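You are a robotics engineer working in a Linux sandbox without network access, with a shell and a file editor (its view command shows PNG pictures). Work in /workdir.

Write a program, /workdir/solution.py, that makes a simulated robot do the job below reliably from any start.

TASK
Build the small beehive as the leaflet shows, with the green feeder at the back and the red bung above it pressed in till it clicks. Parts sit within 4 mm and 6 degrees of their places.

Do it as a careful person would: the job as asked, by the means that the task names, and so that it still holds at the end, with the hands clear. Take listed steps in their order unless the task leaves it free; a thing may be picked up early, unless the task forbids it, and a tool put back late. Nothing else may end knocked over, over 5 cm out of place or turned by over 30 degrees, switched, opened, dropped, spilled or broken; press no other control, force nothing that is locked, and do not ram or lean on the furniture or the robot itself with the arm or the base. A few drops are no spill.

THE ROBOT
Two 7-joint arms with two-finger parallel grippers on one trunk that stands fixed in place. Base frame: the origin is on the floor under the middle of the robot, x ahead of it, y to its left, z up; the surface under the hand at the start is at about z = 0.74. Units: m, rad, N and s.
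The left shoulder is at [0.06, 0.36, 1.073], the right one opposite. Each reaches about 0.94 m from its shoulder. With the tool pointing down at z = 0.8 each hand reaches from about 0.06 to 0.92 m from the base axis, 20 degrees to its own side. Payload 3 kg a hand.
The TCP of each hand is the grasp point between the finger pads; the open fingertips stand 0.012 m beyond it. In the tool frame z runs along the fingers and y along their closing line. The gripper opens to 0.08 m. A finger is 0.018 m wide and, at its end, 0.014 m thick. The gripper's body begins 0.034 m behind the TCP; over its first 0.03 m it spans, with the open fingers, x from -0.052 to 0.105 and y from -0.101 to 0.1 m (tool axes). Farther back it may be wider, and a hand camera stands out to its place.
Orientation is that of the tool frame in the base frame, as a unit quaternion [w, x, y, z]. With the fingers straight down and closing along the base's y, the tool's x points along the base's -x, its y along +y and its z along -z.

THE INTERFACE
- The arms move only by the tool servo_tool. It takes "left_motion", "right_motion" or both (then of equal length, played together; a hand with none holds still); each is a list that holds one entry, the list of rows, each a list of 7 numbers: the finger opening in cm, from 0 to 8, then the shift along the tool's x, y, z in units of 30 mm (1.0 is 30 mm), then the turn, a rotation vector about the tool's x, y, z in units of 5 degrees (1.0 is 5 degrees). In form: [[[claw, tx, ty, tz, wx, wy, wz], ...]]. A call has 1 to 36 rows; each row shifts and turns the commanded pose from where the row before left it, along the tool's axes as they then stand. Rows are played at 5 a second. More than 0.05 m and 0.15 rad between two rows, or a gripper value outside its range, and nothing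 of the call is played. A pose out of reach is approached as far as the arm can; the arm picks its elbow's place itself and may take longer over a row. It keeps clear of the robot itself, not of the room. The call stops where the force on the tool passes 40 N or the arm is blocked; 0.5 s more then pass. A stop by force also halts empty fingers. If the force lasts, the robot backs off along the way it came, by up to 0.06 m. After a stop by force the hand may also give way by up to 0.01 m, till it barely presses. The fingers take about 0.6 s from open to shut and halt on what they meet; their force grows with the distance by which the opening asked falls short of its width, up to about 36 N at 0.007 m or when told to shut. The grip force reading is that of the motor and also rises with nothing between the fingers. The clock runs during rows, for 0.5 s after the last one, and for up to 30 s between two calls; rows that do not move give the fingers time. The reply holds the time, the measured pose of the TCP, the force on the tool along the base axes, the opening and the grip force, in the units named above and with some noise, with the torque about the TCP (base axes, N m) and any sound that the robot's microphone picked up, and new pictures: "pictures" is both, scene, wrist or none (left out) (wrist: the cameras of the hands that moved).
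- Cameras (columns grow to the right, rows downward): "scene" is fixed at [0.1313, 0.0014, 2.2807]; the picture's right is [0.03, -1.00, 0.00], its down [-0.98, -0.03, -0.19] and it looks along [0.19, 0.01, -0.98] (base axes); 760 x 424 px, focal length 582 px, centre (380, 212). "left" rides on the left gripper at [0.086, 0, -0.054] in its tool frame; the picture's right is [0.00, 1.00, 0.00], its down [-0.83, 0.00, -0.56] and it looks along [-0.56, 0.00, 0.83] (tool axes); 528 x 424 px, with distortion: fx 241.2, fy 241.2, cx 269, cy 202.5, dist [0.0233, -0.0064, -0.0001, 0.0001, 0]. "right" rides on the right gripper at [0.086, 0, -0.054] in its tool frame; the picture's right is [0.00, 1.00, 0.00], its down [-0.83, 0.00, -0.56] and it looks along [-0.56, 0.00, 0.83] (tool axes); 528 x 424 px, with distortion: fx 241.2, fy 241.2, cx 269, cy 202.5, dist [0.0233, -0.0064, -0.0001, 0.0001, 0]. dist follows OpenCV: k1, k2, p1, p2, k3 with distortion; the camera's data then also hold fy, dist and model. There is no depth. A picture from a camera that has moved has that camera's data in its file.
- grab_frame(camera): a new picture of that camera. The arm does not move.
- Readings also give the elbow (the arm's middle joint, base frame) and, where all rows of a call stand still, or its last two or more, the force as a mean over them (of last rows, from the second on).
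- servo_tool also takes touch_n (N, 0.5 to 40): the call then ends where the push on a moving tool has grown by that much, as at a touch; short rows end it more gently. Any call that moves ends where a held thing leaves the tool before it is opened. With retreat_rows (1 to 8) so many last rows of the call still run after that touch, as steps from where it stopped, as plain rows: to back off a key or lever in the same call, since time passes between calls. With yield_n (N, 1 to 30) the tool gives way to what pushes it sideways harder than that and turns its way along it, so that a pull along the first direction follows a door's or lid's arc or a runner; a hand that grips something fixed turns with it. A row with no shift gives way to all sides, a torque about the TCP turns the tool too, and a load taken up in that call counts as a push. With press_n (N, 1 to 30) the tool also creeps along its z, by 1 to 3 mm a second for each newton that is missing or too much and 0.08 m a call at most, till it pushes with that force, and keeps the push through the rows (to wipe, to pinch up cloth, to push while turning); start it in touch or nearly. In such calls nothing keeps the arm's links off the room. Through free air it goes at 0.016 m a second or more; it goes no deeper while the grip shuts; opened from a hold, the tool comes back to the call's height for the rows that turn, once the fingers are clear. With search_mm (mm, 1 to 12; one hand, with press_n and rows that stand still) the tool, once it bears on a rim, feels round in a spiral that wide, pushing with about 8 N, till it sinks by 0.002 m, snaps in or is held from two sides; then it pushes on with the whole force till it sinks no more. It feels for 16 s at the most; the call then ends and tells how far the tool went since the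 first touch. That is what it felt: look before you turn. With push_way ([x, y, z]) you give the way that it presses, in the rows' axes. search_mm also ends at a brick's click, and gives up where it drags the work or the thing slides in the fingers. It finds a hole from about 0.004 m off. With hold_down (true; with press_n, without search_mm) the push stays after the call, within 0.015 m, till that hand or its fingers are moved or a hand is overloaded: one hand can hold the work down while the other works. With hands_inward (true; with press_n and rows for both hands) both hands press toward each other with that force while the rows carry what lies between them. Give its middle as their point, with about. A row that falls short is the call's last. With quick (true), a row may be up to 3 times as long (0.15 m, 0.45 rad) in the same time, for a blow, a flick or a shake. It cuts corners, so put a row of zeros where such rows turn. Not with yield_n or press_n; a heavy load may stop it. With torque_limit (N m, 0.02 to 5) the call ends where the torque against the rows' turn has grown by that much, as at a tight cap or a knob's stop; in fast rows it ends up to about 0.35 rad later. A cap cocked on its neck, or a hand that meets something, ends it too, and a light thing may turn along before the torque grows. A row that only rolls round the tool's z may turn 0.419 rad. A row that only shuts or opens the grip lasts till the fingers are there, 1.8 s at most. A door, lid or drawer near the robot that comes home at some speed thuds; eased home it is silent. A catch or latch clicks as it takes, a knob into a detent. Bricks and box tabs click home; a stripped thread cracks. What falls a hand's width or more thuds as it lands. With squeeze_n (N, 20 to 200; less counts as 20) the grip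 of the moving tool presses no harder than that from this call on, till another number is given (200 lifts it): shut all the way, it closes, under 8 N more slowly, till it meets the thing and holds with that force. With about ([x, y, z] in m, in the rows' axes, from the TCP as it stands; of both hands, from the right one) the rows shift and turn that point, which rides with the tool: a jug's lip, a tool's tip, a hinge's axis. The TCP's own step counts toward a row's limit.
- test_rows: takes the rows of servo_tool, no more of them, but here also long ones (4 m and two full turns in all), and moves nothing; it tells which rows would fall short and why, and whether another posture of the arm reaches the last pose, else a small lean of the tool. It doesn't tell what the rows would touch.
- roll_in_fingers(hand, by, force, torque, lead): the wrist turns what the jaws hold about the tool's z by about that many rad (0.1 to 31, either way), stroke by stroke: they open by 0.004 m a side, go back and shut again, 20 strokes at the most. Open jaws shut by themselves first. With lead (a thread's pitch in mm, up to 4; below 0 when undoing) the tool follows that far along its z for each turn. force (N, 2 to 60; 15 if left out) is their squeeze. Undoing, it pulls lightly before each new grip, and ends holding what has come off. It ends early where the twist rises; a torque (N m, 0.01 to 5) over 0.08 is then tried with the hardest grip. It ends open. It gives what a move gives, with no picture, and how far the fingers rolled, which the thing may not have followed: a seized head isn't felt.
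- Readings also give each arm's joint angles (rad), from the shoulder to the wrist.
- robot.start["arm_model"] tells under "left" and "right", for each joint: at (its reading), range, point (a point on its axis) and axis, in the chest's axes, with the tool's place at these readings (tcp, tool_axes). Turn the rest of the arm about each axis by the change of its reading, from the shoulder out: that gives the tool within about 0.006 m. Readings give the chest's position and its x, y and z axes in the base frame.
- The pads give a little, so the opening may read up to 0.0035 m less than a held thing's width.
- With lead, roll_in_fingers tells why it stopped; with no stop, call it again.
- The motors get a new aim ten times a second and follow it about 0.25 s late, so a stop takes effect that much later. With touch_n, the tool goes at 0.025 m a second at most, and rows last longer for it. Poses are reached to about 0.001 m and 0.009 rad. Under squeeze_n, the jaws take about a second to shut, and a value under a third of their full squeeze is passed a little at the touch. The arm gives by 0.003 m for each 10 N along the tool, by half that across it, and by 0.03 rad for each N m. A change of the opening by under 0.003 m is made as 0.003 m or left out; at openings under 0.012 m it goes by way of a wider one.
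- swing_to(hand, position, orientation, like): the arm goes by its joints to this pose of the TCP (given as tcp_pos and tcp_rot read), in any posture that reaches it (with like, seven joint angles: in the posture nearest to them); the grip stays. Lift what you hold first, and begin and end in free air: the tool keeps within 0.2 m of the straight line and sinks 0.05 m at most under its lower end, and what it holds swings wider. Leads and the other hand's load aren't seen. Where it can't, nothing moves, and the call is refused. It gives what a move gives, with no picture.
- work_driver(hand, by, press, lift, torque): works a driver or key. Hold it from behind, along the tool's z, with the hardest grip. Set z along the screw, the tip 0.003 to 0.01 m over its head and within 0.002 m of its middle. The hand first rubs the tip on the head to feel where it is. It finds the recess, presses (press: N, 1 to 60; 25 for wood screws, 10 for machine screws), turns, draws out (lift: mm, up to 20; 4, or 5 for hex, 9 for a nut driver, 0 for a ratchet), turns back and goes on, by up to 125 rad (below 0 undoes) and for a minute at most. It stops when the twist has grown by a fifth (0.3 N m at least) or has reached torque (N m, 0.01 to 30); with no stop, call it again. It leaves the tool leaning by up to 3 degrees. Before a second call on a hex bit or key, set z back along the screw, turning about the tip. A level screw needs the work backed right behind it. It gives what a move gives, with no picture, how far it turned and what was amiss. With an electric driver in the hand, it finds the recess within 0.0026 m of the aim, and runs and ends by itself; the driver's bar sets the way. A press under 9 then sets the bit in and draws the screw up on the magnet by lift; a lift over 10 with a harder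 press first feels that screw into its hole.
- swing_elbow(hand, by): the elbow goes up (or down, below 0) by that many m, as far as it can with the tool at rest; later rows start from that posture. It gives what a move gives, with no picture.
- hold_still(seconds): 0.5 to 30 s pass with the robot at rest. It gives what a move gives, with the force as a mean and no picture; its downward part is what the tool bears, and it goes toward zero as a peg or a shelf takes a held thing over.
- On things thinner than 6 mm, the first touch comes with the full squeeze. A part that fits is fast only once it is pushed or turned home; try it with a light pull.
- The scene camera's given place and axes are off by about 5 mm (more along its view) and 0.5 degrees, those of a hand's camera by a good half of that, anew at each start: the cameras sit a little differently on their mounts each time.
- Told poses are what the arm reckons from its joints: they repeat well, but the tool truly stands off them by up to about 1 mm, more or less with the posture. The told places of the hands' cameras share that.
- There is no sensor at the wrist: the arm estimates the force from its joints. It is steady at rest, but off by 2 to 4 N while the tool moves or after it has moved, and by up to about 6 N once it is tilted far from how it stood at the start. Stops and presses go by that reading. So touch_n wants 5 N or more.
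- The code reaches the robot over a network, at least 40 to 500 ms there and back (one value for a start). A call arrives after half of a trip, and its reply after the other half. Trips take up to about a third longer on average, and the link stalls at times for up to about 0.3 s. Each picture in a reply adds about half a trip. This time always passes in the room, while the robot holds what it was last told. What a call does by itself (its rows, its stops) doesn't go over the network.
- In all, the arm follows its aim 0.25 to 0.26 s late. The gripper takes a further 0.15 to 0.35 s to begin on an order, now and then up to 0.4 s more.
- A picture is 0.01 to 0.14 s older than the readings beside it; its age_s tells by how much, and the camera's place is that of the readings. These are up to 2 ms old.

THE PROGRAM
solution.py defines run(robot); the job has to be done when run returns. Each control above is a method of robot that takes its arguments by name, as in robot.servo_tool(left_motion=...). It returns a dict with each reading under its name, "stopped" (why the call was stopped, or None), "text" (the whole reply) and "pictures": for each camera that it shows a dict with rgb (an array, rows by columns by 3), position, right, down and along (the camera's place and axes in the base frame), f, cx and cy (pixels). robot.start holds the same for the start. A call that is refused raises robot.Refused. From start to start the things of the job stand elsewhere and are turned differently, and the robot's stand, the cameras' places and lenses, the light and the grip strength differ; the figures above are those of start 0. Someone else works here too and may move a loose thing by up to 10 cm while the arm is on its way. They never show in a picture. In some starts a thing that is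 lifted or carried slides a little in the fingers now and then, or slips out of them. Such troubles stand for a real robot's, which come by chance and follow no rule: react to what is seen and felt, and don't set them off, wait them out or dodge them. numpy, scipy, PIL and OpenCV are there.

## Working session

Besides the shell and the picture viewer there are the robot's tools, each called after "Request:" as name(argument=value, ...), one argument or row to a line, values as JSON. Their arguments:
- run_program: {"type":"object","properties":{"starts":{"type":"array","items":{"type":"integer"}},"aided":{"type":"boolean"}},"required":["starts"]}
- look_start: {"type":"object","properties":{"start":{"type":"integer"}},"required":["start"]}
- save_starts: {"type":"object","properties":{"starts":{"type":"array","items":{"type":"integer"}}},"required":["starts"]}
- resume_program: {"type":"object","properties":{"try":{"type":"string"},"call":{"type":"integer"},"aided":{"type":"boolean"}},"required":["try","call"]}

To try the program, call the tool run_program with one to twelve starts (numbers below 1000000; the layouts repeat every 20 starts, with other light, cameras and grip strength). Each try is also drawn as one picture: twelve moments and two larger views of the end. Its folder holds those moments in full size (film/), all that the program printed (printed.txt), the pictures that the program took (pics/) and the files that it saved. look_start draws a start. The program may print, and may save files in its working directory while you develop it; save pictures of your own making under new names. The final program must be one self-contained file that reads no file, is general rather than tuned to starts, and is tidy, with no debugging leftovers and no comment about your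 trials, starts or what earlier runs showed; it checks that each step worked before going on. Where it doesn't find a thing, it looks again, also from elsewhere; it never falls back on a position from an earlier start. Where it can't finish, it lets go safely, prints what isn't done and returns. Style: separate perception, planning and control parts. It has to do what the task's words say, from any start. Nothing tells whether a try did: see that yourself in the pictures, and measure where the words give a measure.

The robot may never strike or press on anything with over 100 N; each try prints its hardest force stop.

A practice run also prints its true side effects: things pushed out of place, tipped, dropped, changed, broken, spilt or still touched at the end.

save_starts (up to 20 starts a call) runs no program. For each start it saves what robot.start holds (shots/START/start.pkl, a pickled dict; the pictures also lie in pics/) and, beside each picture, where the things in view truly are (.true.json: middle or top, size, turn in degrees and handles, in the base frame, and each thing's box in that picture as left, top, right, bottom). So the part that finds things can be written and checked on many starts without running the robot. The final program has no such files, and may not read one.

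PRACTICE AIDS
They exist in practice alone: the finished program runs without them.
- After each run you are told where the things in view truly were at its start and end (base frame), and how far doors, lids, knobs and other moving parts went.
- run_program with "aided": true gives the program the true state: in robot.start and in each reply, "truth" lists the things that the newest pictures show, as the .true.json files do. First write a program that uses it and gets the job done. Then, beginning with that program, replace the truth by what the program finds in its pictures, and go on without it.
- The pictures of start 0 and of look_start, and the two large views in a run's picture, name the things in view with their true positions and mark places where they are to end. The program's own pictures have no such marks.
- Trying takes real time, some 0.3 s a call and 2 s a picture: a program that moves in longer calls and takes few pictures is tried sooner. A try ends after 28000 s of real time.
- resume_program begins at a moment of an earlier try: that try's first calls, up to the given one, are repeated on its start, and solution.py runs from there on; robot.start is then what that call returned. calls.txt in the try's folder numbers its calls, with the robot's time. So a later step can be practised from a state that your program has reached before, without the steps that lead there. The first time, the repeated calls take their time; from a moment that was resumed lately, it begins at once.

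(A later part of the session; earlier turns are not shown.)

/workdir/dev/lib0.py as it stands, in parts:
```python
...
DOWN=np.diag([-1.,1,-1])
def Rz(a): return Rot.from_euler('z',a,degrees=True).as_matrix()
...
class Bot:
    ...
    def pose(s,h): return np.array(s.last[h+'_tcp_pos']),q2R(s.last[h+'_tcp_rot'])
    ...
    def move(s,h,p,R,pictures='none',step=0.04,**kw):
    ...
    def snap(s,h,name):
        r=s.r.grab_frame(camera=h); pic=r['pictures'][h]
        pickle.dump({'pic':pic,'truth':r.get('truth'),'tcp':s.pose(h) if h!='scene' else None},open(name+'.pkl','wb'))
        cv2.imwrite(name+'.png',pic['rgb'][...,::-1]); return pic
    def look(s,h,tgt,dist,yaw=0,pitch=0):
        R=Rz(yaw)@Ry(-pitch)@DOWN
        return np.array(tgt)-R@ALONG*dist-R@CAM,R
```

View /workdir/v/leaf0.png

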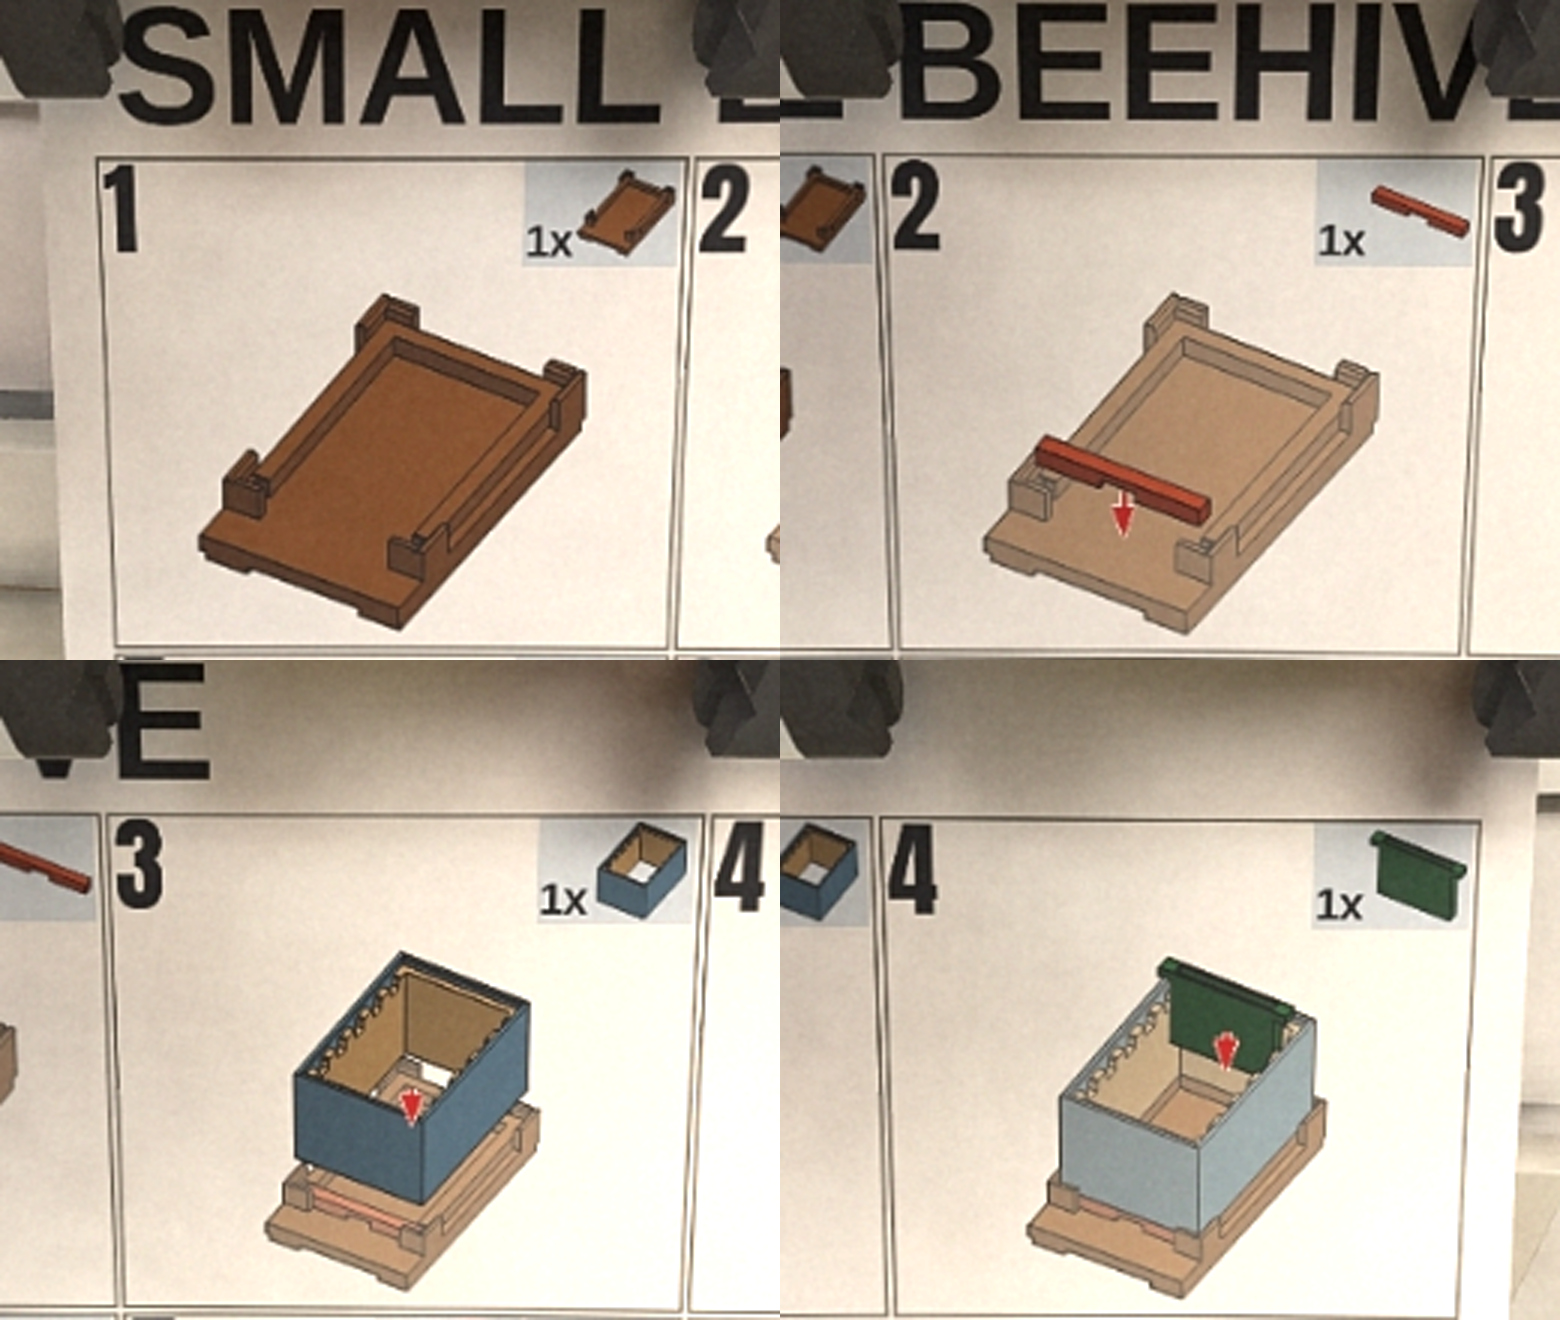

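View /workdir/v/leaf1.png

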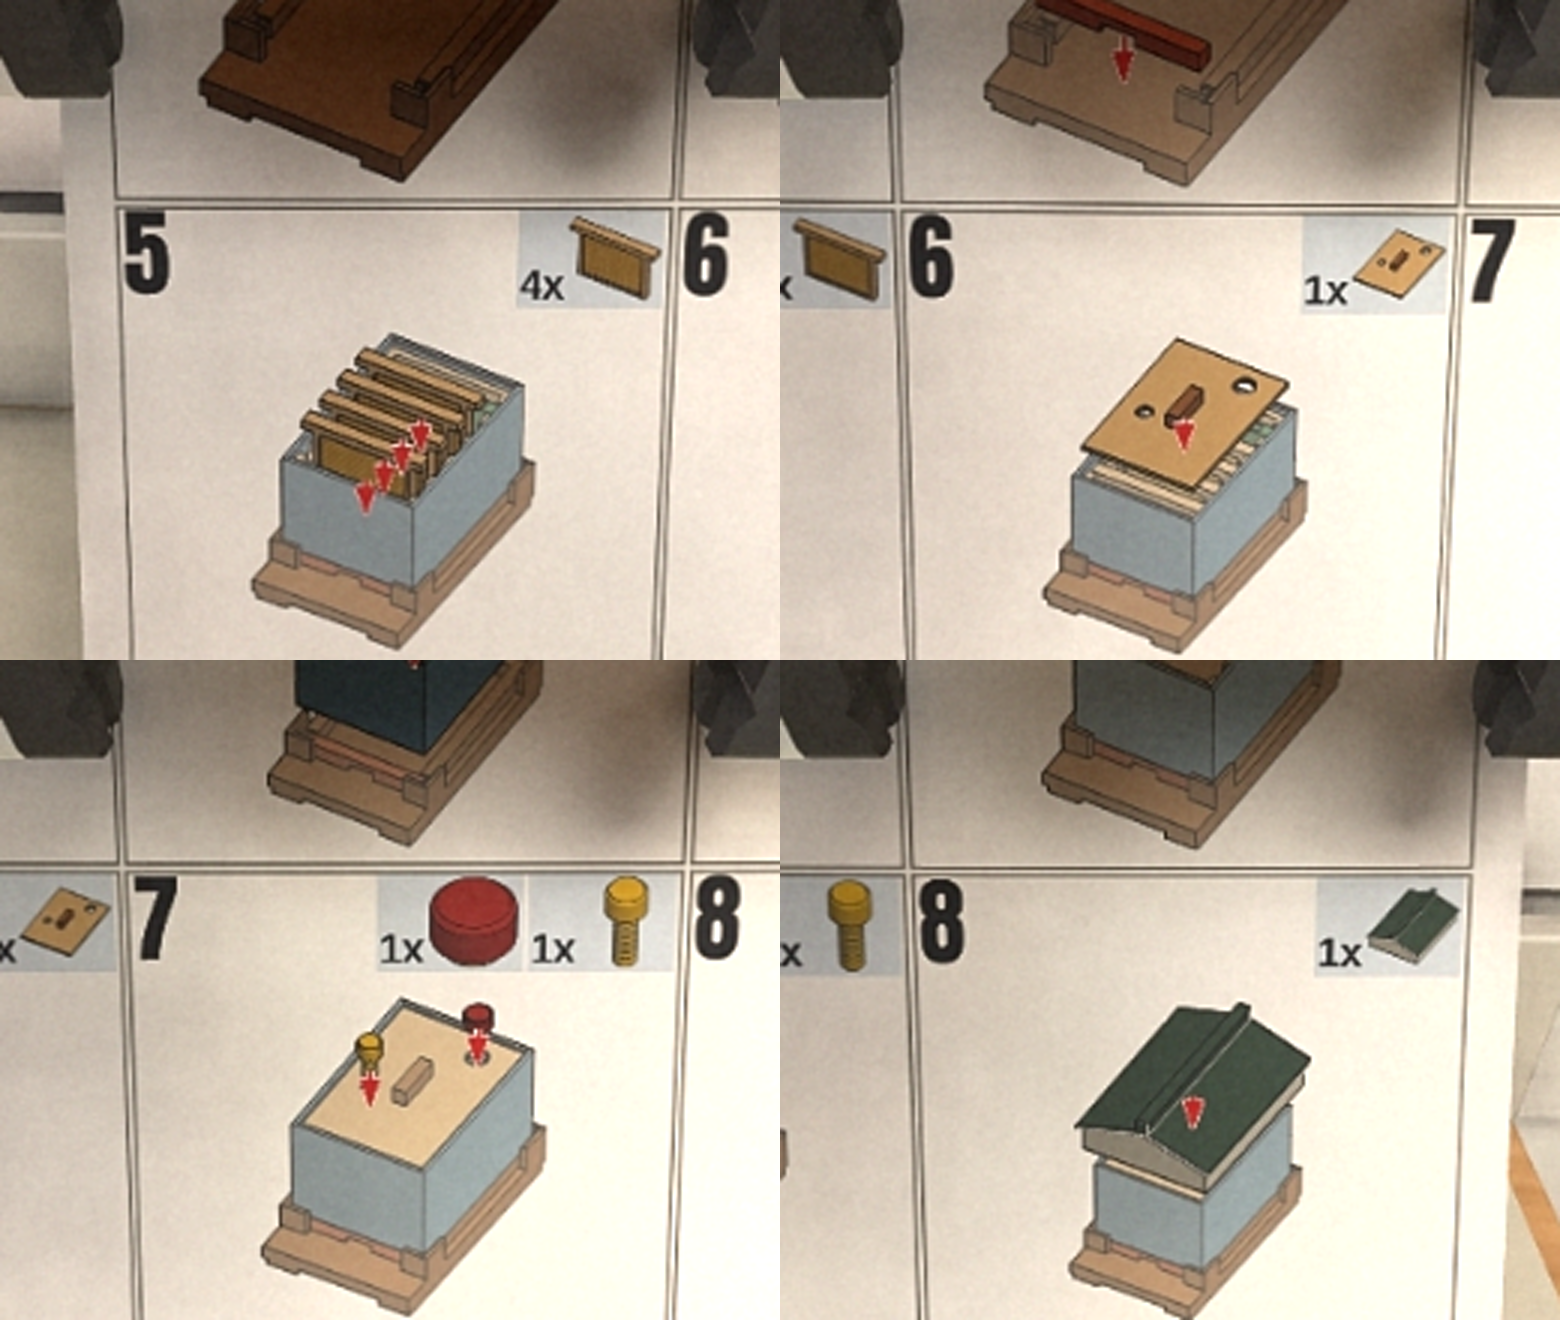

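View /workdir/v/leaf2.png

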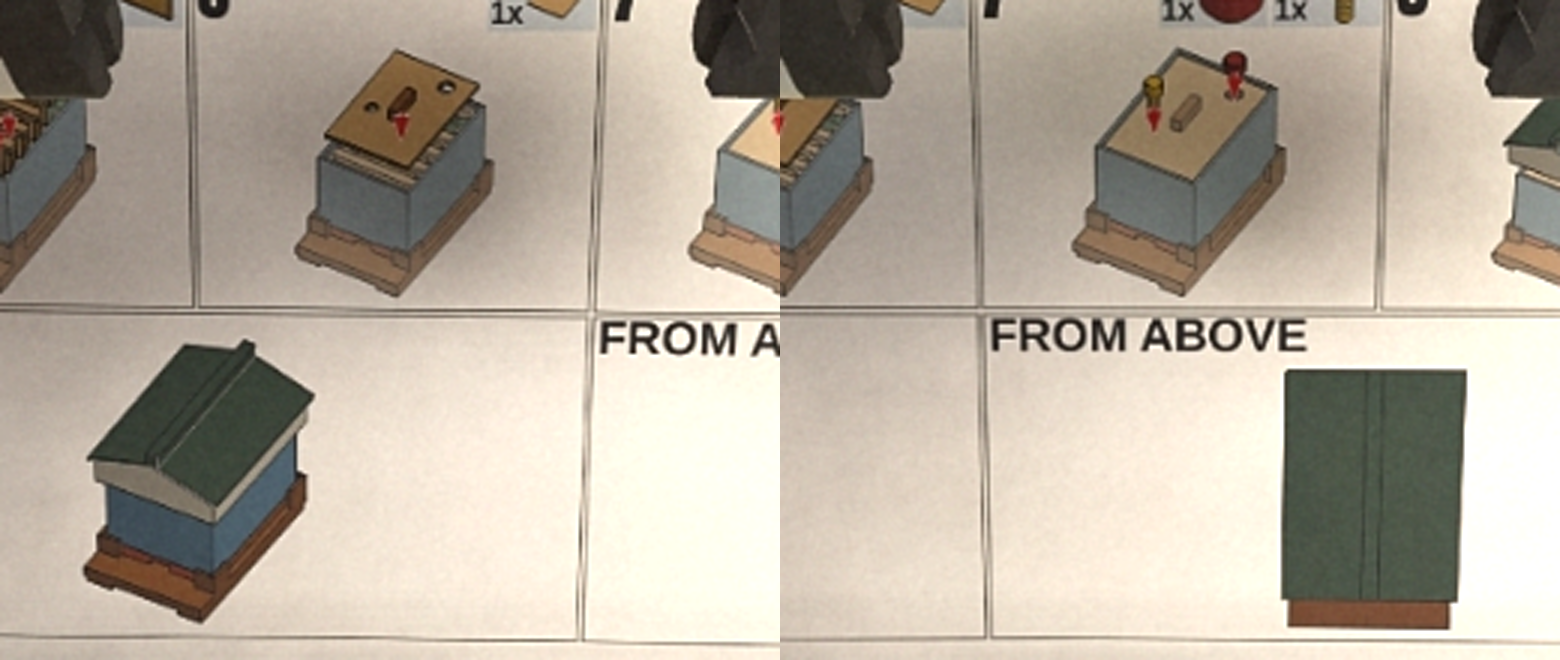

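```bash
cd /workdir; cat dev/lib0.py > solution.py; cat >> solution.py <<'E'
def run(robot):
    b=Bot(robot)
    def tour(h,name,tgt,views):
        p0,R0=b.pose(h); b.move(h,[p0[0],p0[1],1.02],R0)
        for k,(d,yaw,pitch) in enumerate(views):
            p,R=b.look(h,tgt,d,yaw,pitch)
            p0,R0=b.pose(h)
            y0=b.yaw.get(h,0)
            if abs(yaw-y0)>120:
                b.move(h,[*(p0+p)[:2]/2,max(p0[2],p[2])+0.02],Rz((yaw+y0)/2)@DOWN)
            b.yaw[h]=yaw
            if k==0: b.move(h,[p[0],p[1],max(p[2],1.02)],R)
            b.move(h,p,R); b.snap(h,f'{name}{k}')
            print(name,k,b.last[h+'_joint angles'])
        p0,R0=b.pose(h); b.move(h,[p0[0],p0[1],1.02],R0)
    b.yaw={}
    b.move('right',[0.4,-0.5,1.1],DOWN)
    h='left'
    tour(h,'floor',[0.53,0.045,0.77],[(0.3,0,0),(0.3,0,-34),(0.3,-90,0),(0.3,-170,0),(0.3,80,0)])
    tour(h,'floorc',[0.455,0.10,0.77],[(0.17,0,-34),(0.19,0,0),(0.19,-160,0)])
    tour(h,'floord',[0.455,0.0,0.77],[(0.18,-130,0),(0.18,-90,0),(0.17,-90,-34)])
    tour(h,'floore',[0.63,0.0,0.78],[(0.18,-40,0),(0.17,0,-34)])
    tour(h,'body',[0.649,0.293,0.84],[(0.24,0,0),(0.24,0,-34),(0.22,-90,0),(0.22,-90,-34),(0.24,-170,0),(0.22,90,0),(0.24,45,10)])
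    tour(h,'bodyc',[0.70,0.35,0.84],[(0.15,70,0),(0.15,0,-34),(0.15,20,0)])
    tour(h,'stand',[0.398,0.287,0.83],[(0.22,-13,0),(0.2,-13,-34),(0.22,-103,0),(0.2,-103,-34),(0.25,-103,25),(0.22,-170,0),(0.22,77,0)])
    tour(h,'ent',[0.533,0.448,0.75],[(0.2,13,-34),(0.2,-77,0),(0.2,-77,25)])
    b.move('left',[0.4,0.5,1.1],DOWN)
    h='right'
    tour(h,'roof',[0.598,-0.191,0.79],[(0.27,0,0),(0.27,-14,-34),(0.27,76,0),(0.27,76,25),(0.27,-104,10)])
    tour(h,'board',[0.368,-0.178,0.75],[(0.22,6,0),(0.2,6,-34),(0.22,96,0),(0.22,-84,0),(0.22,96,20)])
    tour(h,'cage',[0.312,-0.38,0.76],[(0.17,0,0),(0.17,0,-34),(0.17,-90,0),(0.17,-150,0),(0.19,-150,25)])
E
```

```text
(no output)
```

Request:
run_program(
  starts=[3],
  aided=true,
)

```text
start 3: the program ran to its end; ended at 226 s after 138 calls; force stops 0; side effects: none; picture: runs/004_start3/film.png
truly, at the start (base frame, m): hive floor middle [0.53, 0.045, 0.767], turned -91.0 degrees; entrance block middle [0.533, 0.448, 0.748], turned -167.0 degrees; hive body middle [0.649, 0.293, 0.796], turned -93.0 degrees; comb frame middle [0.413, 0.354, 0.793], turned -13.0 degrees; comb frame middle [0.405, 0.321, 0.793], turned -13.0 degrees; comb frame middle [0.391, 0.254, 0.793], turned -13.0 degrees; comb frame middle [0.383, 0.221, 0.793], turned -13.0 degrees; frame feeder middle [0.398, 0.287, 0.793], turned -13.0 degrees; crown board middle [0.368, -0.178, 0.751], turned 6.0 degrees; queen cage middle [0.319, -0.351, 0.767], turned 80.0 degrees; hive roof middle [0.598, -0.191, 0.782], turned 166.0 degrees; feed bung middle [0.304, -0.403, 0.75], turned 14.0 degrees; frame stand middle [0.398, 0.287, 0.789], turned -13.0 degrees; leaflet middle [0.856, -0.287, 0.873], turned -87.0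 degrees; cage block middle [0.42, -0.325, 0.755], turned -90.0 degrees
truly, at the end (base frame, m): hive floor middle [0.53, 0.045, 0.767], turned -91.0 degrees; entrance block middle [0.533, 0.448, 0.748], turned -167.0 degrees; hive body middle [0.649, 0.293, 0.796], turned -93.0 degrees; comb frame middle [0.413, 0.354, 0.793], turned -13.0 degrees; comb frame middle [0.405, 0.321, 0.793], turned -13.0 degrees; comb frame middle [0.391, 0.254, 0.793], turned -13.0 degrees; comb frame middle [0.383, 0.221, 0.793], turned -13.0 degrees; frame feeder middle [0.398, 0.287, 0.793], turned -13.0 degrees; crown board middle [0.368, -0.178, 0.751], turned 6.0 degrees; queen cage middle [0.319, -0.351, 0.767], turned 80.0 degrees; hive roof middle [0.598, -0.191, 0.782], turned 166.0 degrees; feed bung middle [0.304, -0.403, 0.75], turned 14.0 degrees; cage block middle [0.42, -0.325, 0.755], turned -90.0 degrees; frame stand middle [0.398, 0.287, 0.789], turned -13.0 degrees
6, -2.747]
body 5 [0.215, 0.262, -0.044, 1.998, 0.016, 0.881, 1.731]
body 6 [0.237, 0.093, 0.01, 2.25, -0.23, 0.721, 1.192]
bodyc 0 [0.089, 0.466, -0.084, 1.855, 0.051, 0.824, 1.208]
bodyc 1 [-0.01, 1.285, 0.089, 0.412, -0.061, 2.021, 0.07]
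bodyc 2 [-0.047, 0.466, 0.066, 1.854, -0.038, 0.824, 0.389]
stand 0 [0.11, -0.595, 0.12, 2.955, 0.094, 0.78, -0.086]
stand 1 [0.066, 0.077, 0.152, 2.313, -0.017, 1.346, 0.003]
stand 2 [0.192, -0.438, -0.096, 2.843, -0.058, 0.735, -1.649]
stand 3 [0.063, -0.284, 0.504, 2.749, -0.545, 0.92, -0.862]
stand 4 [0.209, -0.253, -0.469, 2.672, 0.342, 0.929, -2.272]
stand 5 [0.394, -0.335, -0.234, 2.745, -0.11, 0.724, -2.716]
stand 6 [-0.248, -0.525, 0.632, 2.829, 0.422, 0.794, 1.356]
ent 0 [-0.393, 0.578, 0.223, 1.803, -0.094, 1.37, 0.105]
ent 1 [-0.702, 0.204, 0.442, 2.466, -0.19, 0.49, -1.44]
ent 2 [-1.136, 0.377, 0.691, 2.382, 0.342, 0.6, -2.112]
roof 0 [0.255, 0.023, 0.091, 2.356, -0.003, 0.764, 0.347]
roof 1 [0.148, 0.6, 0.049, 1.447, 0.213, 1.635, 0.4]
roof 2 [0.017, 0.106, 0.182, 2.248, -0.024, 0.794, -1.112]
roof 3 [-0.169, 0.113, 0.18, 2.403, 0.721, 0.637, -1.904]
roof 4 [1.187, 0.557, -0.819, 1.822, 0.304, 1.052, 2.07]
board 0 [1.545, -0.487, -1.175, 2.906, -0.833, 0.618, 1.047]
board 1 [2.367, -0.641, -1.965, 2.323, -0.396, 1.196, 0.653]
board 2 [1.653, -0.768, -1.438, 2.806, -1.14, 0.867, -0.457]
board 3 [0.593, -0.113, 0.033, 2.806, 0.017, 0.45, 2.077]
board 4 [1.356, -0.367, -1.299, 2.958, -0.012, 0.293, -1.588]
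off right [ 0.302562 -0.38      0.846692] 0.08872106349678188 pproached as far as the arm can: row 3 (row 3: joint 2, 4 at its end (1 is at the shoulder); short by 0.019 m and 0.0 rad)
right joints allow a turn about the tool's z of: [2.967, -2.618]
chest position: [0.0, -0.0, 1.073]
chest axes: [[1.0, 0.0, 0.0001], [0.0, 1.0, -0.0001], [-0.0001, 0.0001, 1.0]]
cage 0 [-1.077, -1.721, 1.267, 3.033, 1.279, 1.756, -0.979]
cage 1 [-1.58, -1.4, 1.693, 2.536, 1.087, 1.717, -0.942]
off right [ 0.312    -0.370562  0.846692] 0.0032454750037552342 , approached as far as the arm can: row 13 (row 13: joint 4 at its end (1 is at the shoulder); short by 0.003 m and 0.07 rad)
right joints allow a turn about the tool's z of: [1.396, -4.189]
chest position: [-0.0001, -0.0, 1.073]
chest axes: [[1.0, 0.0, 0.0002], [0.0, 1.0, 0.0], [-0.0002, 0.0, 1.0]]
cage 2 [-1.047, -1.346, 1.593, 3.033, 1.571, 1.367, 0.576]
cage 3 [-1.066, -1.351, 1.606, 3.021, 1.578, 1.353, 1.677]
cage 4 [-1.293, -1.405, 1.669, 2.639, 1.145, 1.503, 1.895]
```

```bash
cd /workdir; cat > dev/mont.py <<'E'
import cv2,numpy as np,sys
# mont.py out cols scale dir names...
out,cols,sc,d=sys.argv[1],int(sys.argv[2]),float(sys.argv[3]),sys.argv[4]
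ims=[]
for n in sys.argv[5:]:
    im=cv2.imread(f'{d}/{n}.png')
    if im.shape[1]==528: im=im[0:360,40:500]
    im=np.clip(255*(im/255.)**0.7,0,255).astype(np.uint8)
    im=cv2.resize(im,None,fx=sc,fy=sc,interpolation=cv2.INTER_CUBIC)
    cv2.putText(im,n,(5,18),0,0.6,(0,255,255),2); ims.append(im)
while len(ims)%cols: ims.append(ims[0]*0)
cv2.imwrite(out,np.vstack([np.hstack(ims[i:i+cols]) for i in range(0,len(ims),cols)]))
E
python3 dev/mont.py v/a.png 2 1.7 runs/004_start3 floor0 floor1 floor2 floor3; python3 dev/mont.py v/b.png 2 1.7 runs/004_start3 floorc0 floorc2 floord0 floord2; grep off runs/004_start3/printed.txt | cut -c1-200
```

```text
off left [0.67065309 0.         0.85714859] 0.0058372046317195945 ght_joint angles: [-0.052, -0.616, -0.297, 2.555, -0.183, 1.187, -0.229]
off left [0.6655 0.0017 1.02  ] 0.1067182271217059 ipper_force: 0.0
off left [0.6638 0.0027 1.02  ] 0.08393098355196367 er_force: 0.0
off right [ 0.302562 -0.38      0.846692] 0.08872106349678188 pproached as far as the arm can: row 3 (row 3: joint 2, 4 at its end (1 is at the shoulder); short by 0.019 m and 0.0 rad)
off right [ 0.312    -0.370562  0.846692] 0.0032454750037552342 , approached as far as the arm can: row 13 (row 13: joint 4 at its end (1 is at the shoulder); short by 0.003 m and 0.07 rad)
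```

View /workdir/v/a.png

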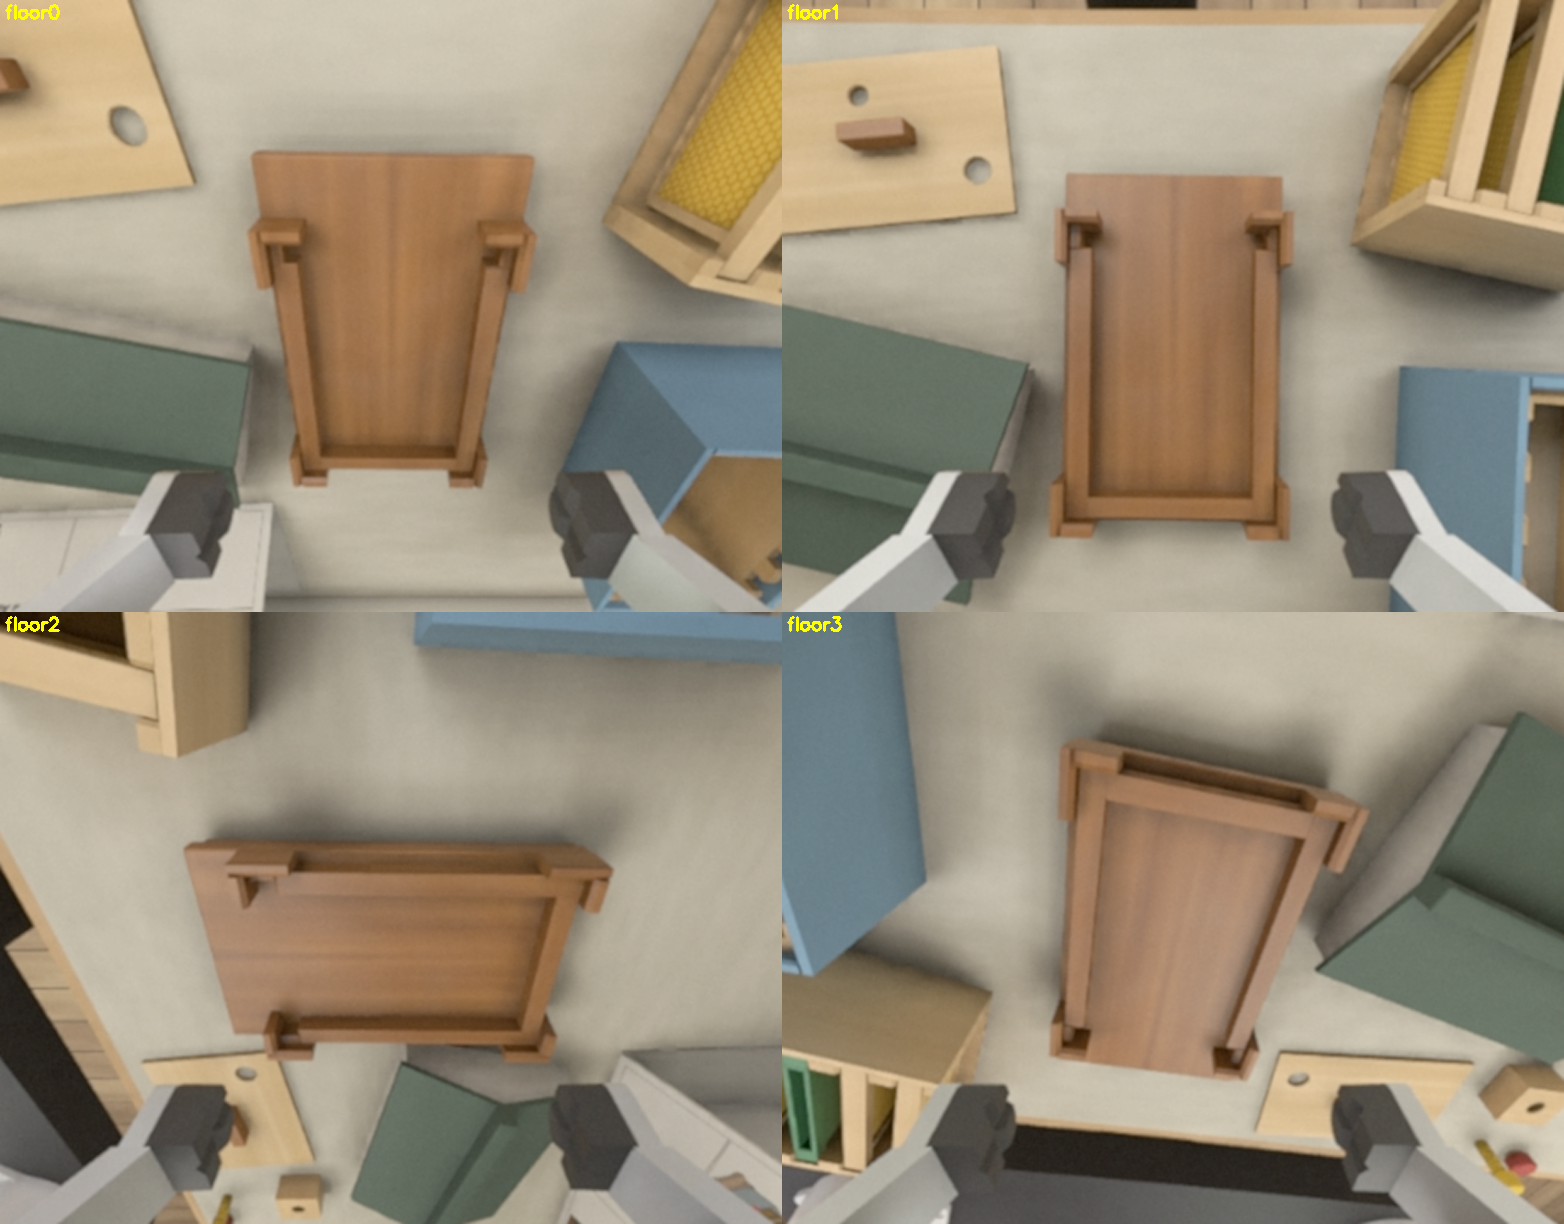

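View /workdir/v/b.png

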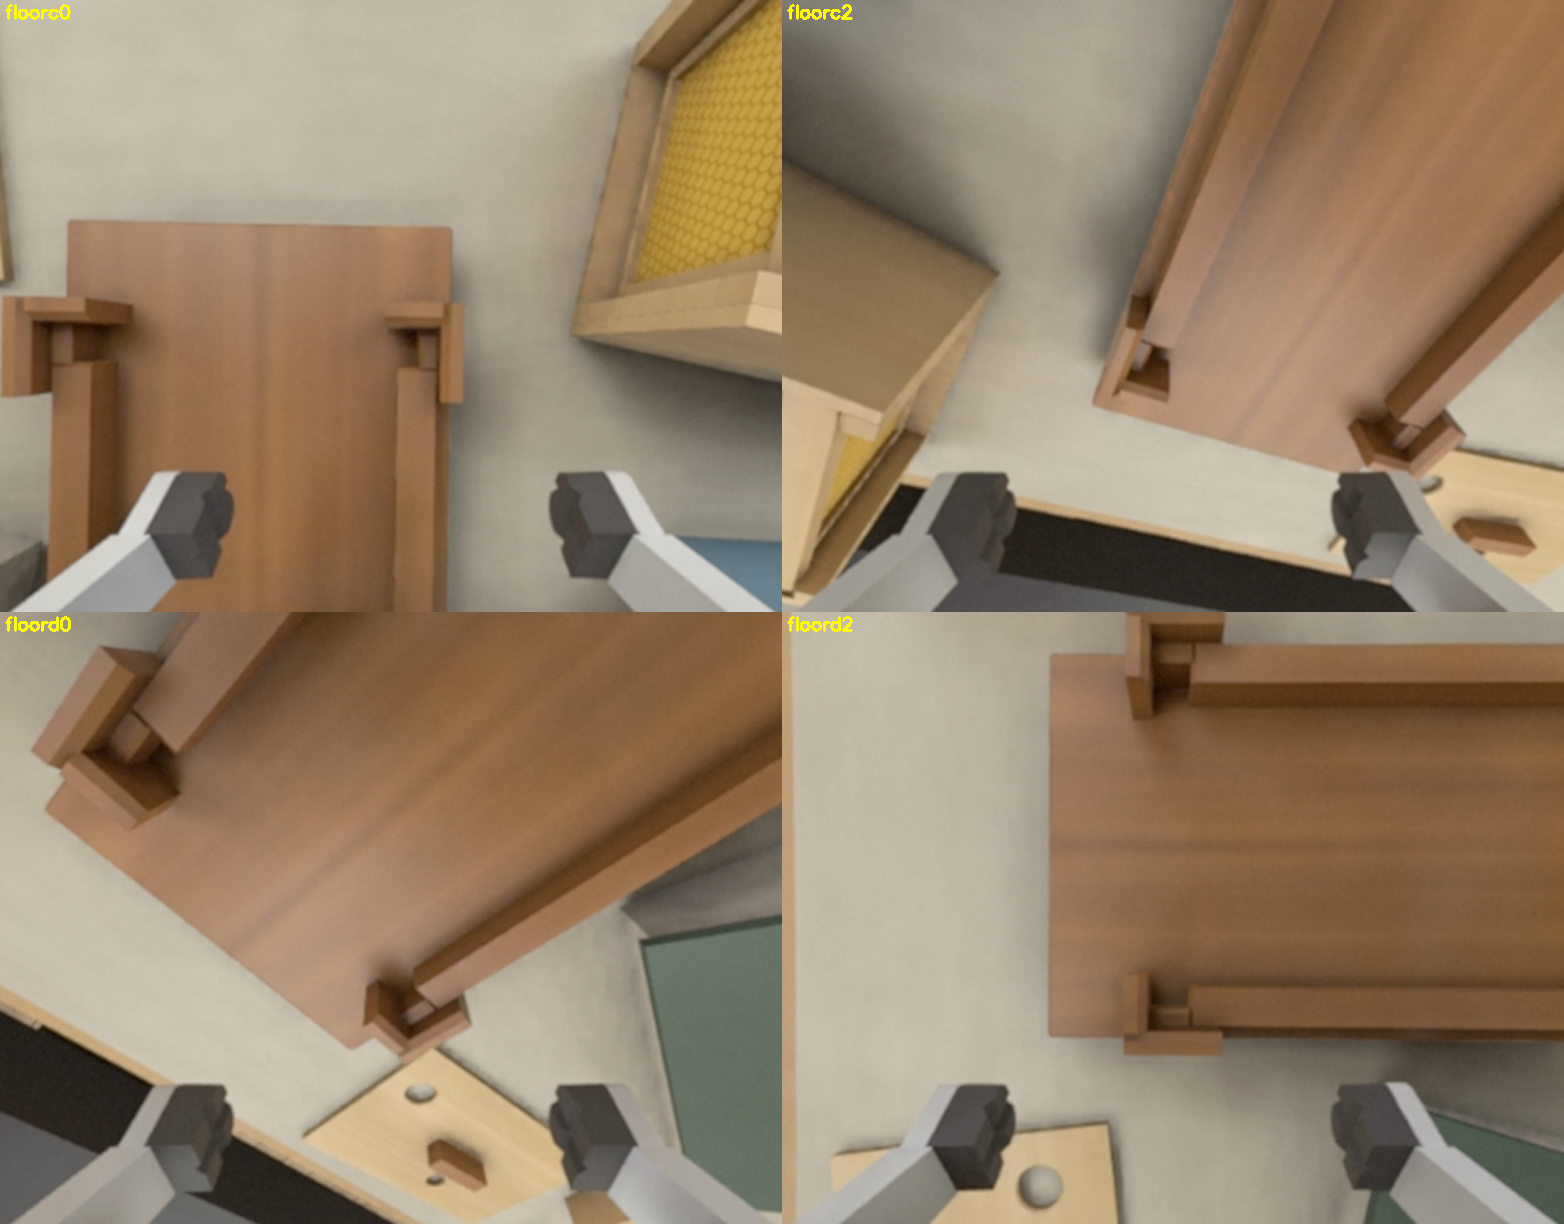

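```bash
cd /workdir; python3 dev/mont.py v/a.png 2 1.7 runs/004_start3 body0 body1 body3 bodyc0; python3 dev/mont.py v/b.png 2 1.7 runs/004_start3 stand0 stand1 stand4 stand6; python3 dev/mont.py v/c.png 3 1.15 runs/004_start3 roof0 roof1 roof3 board1 board2 ent2 cage0 cage3 cage4
```

```text
(no output)
```

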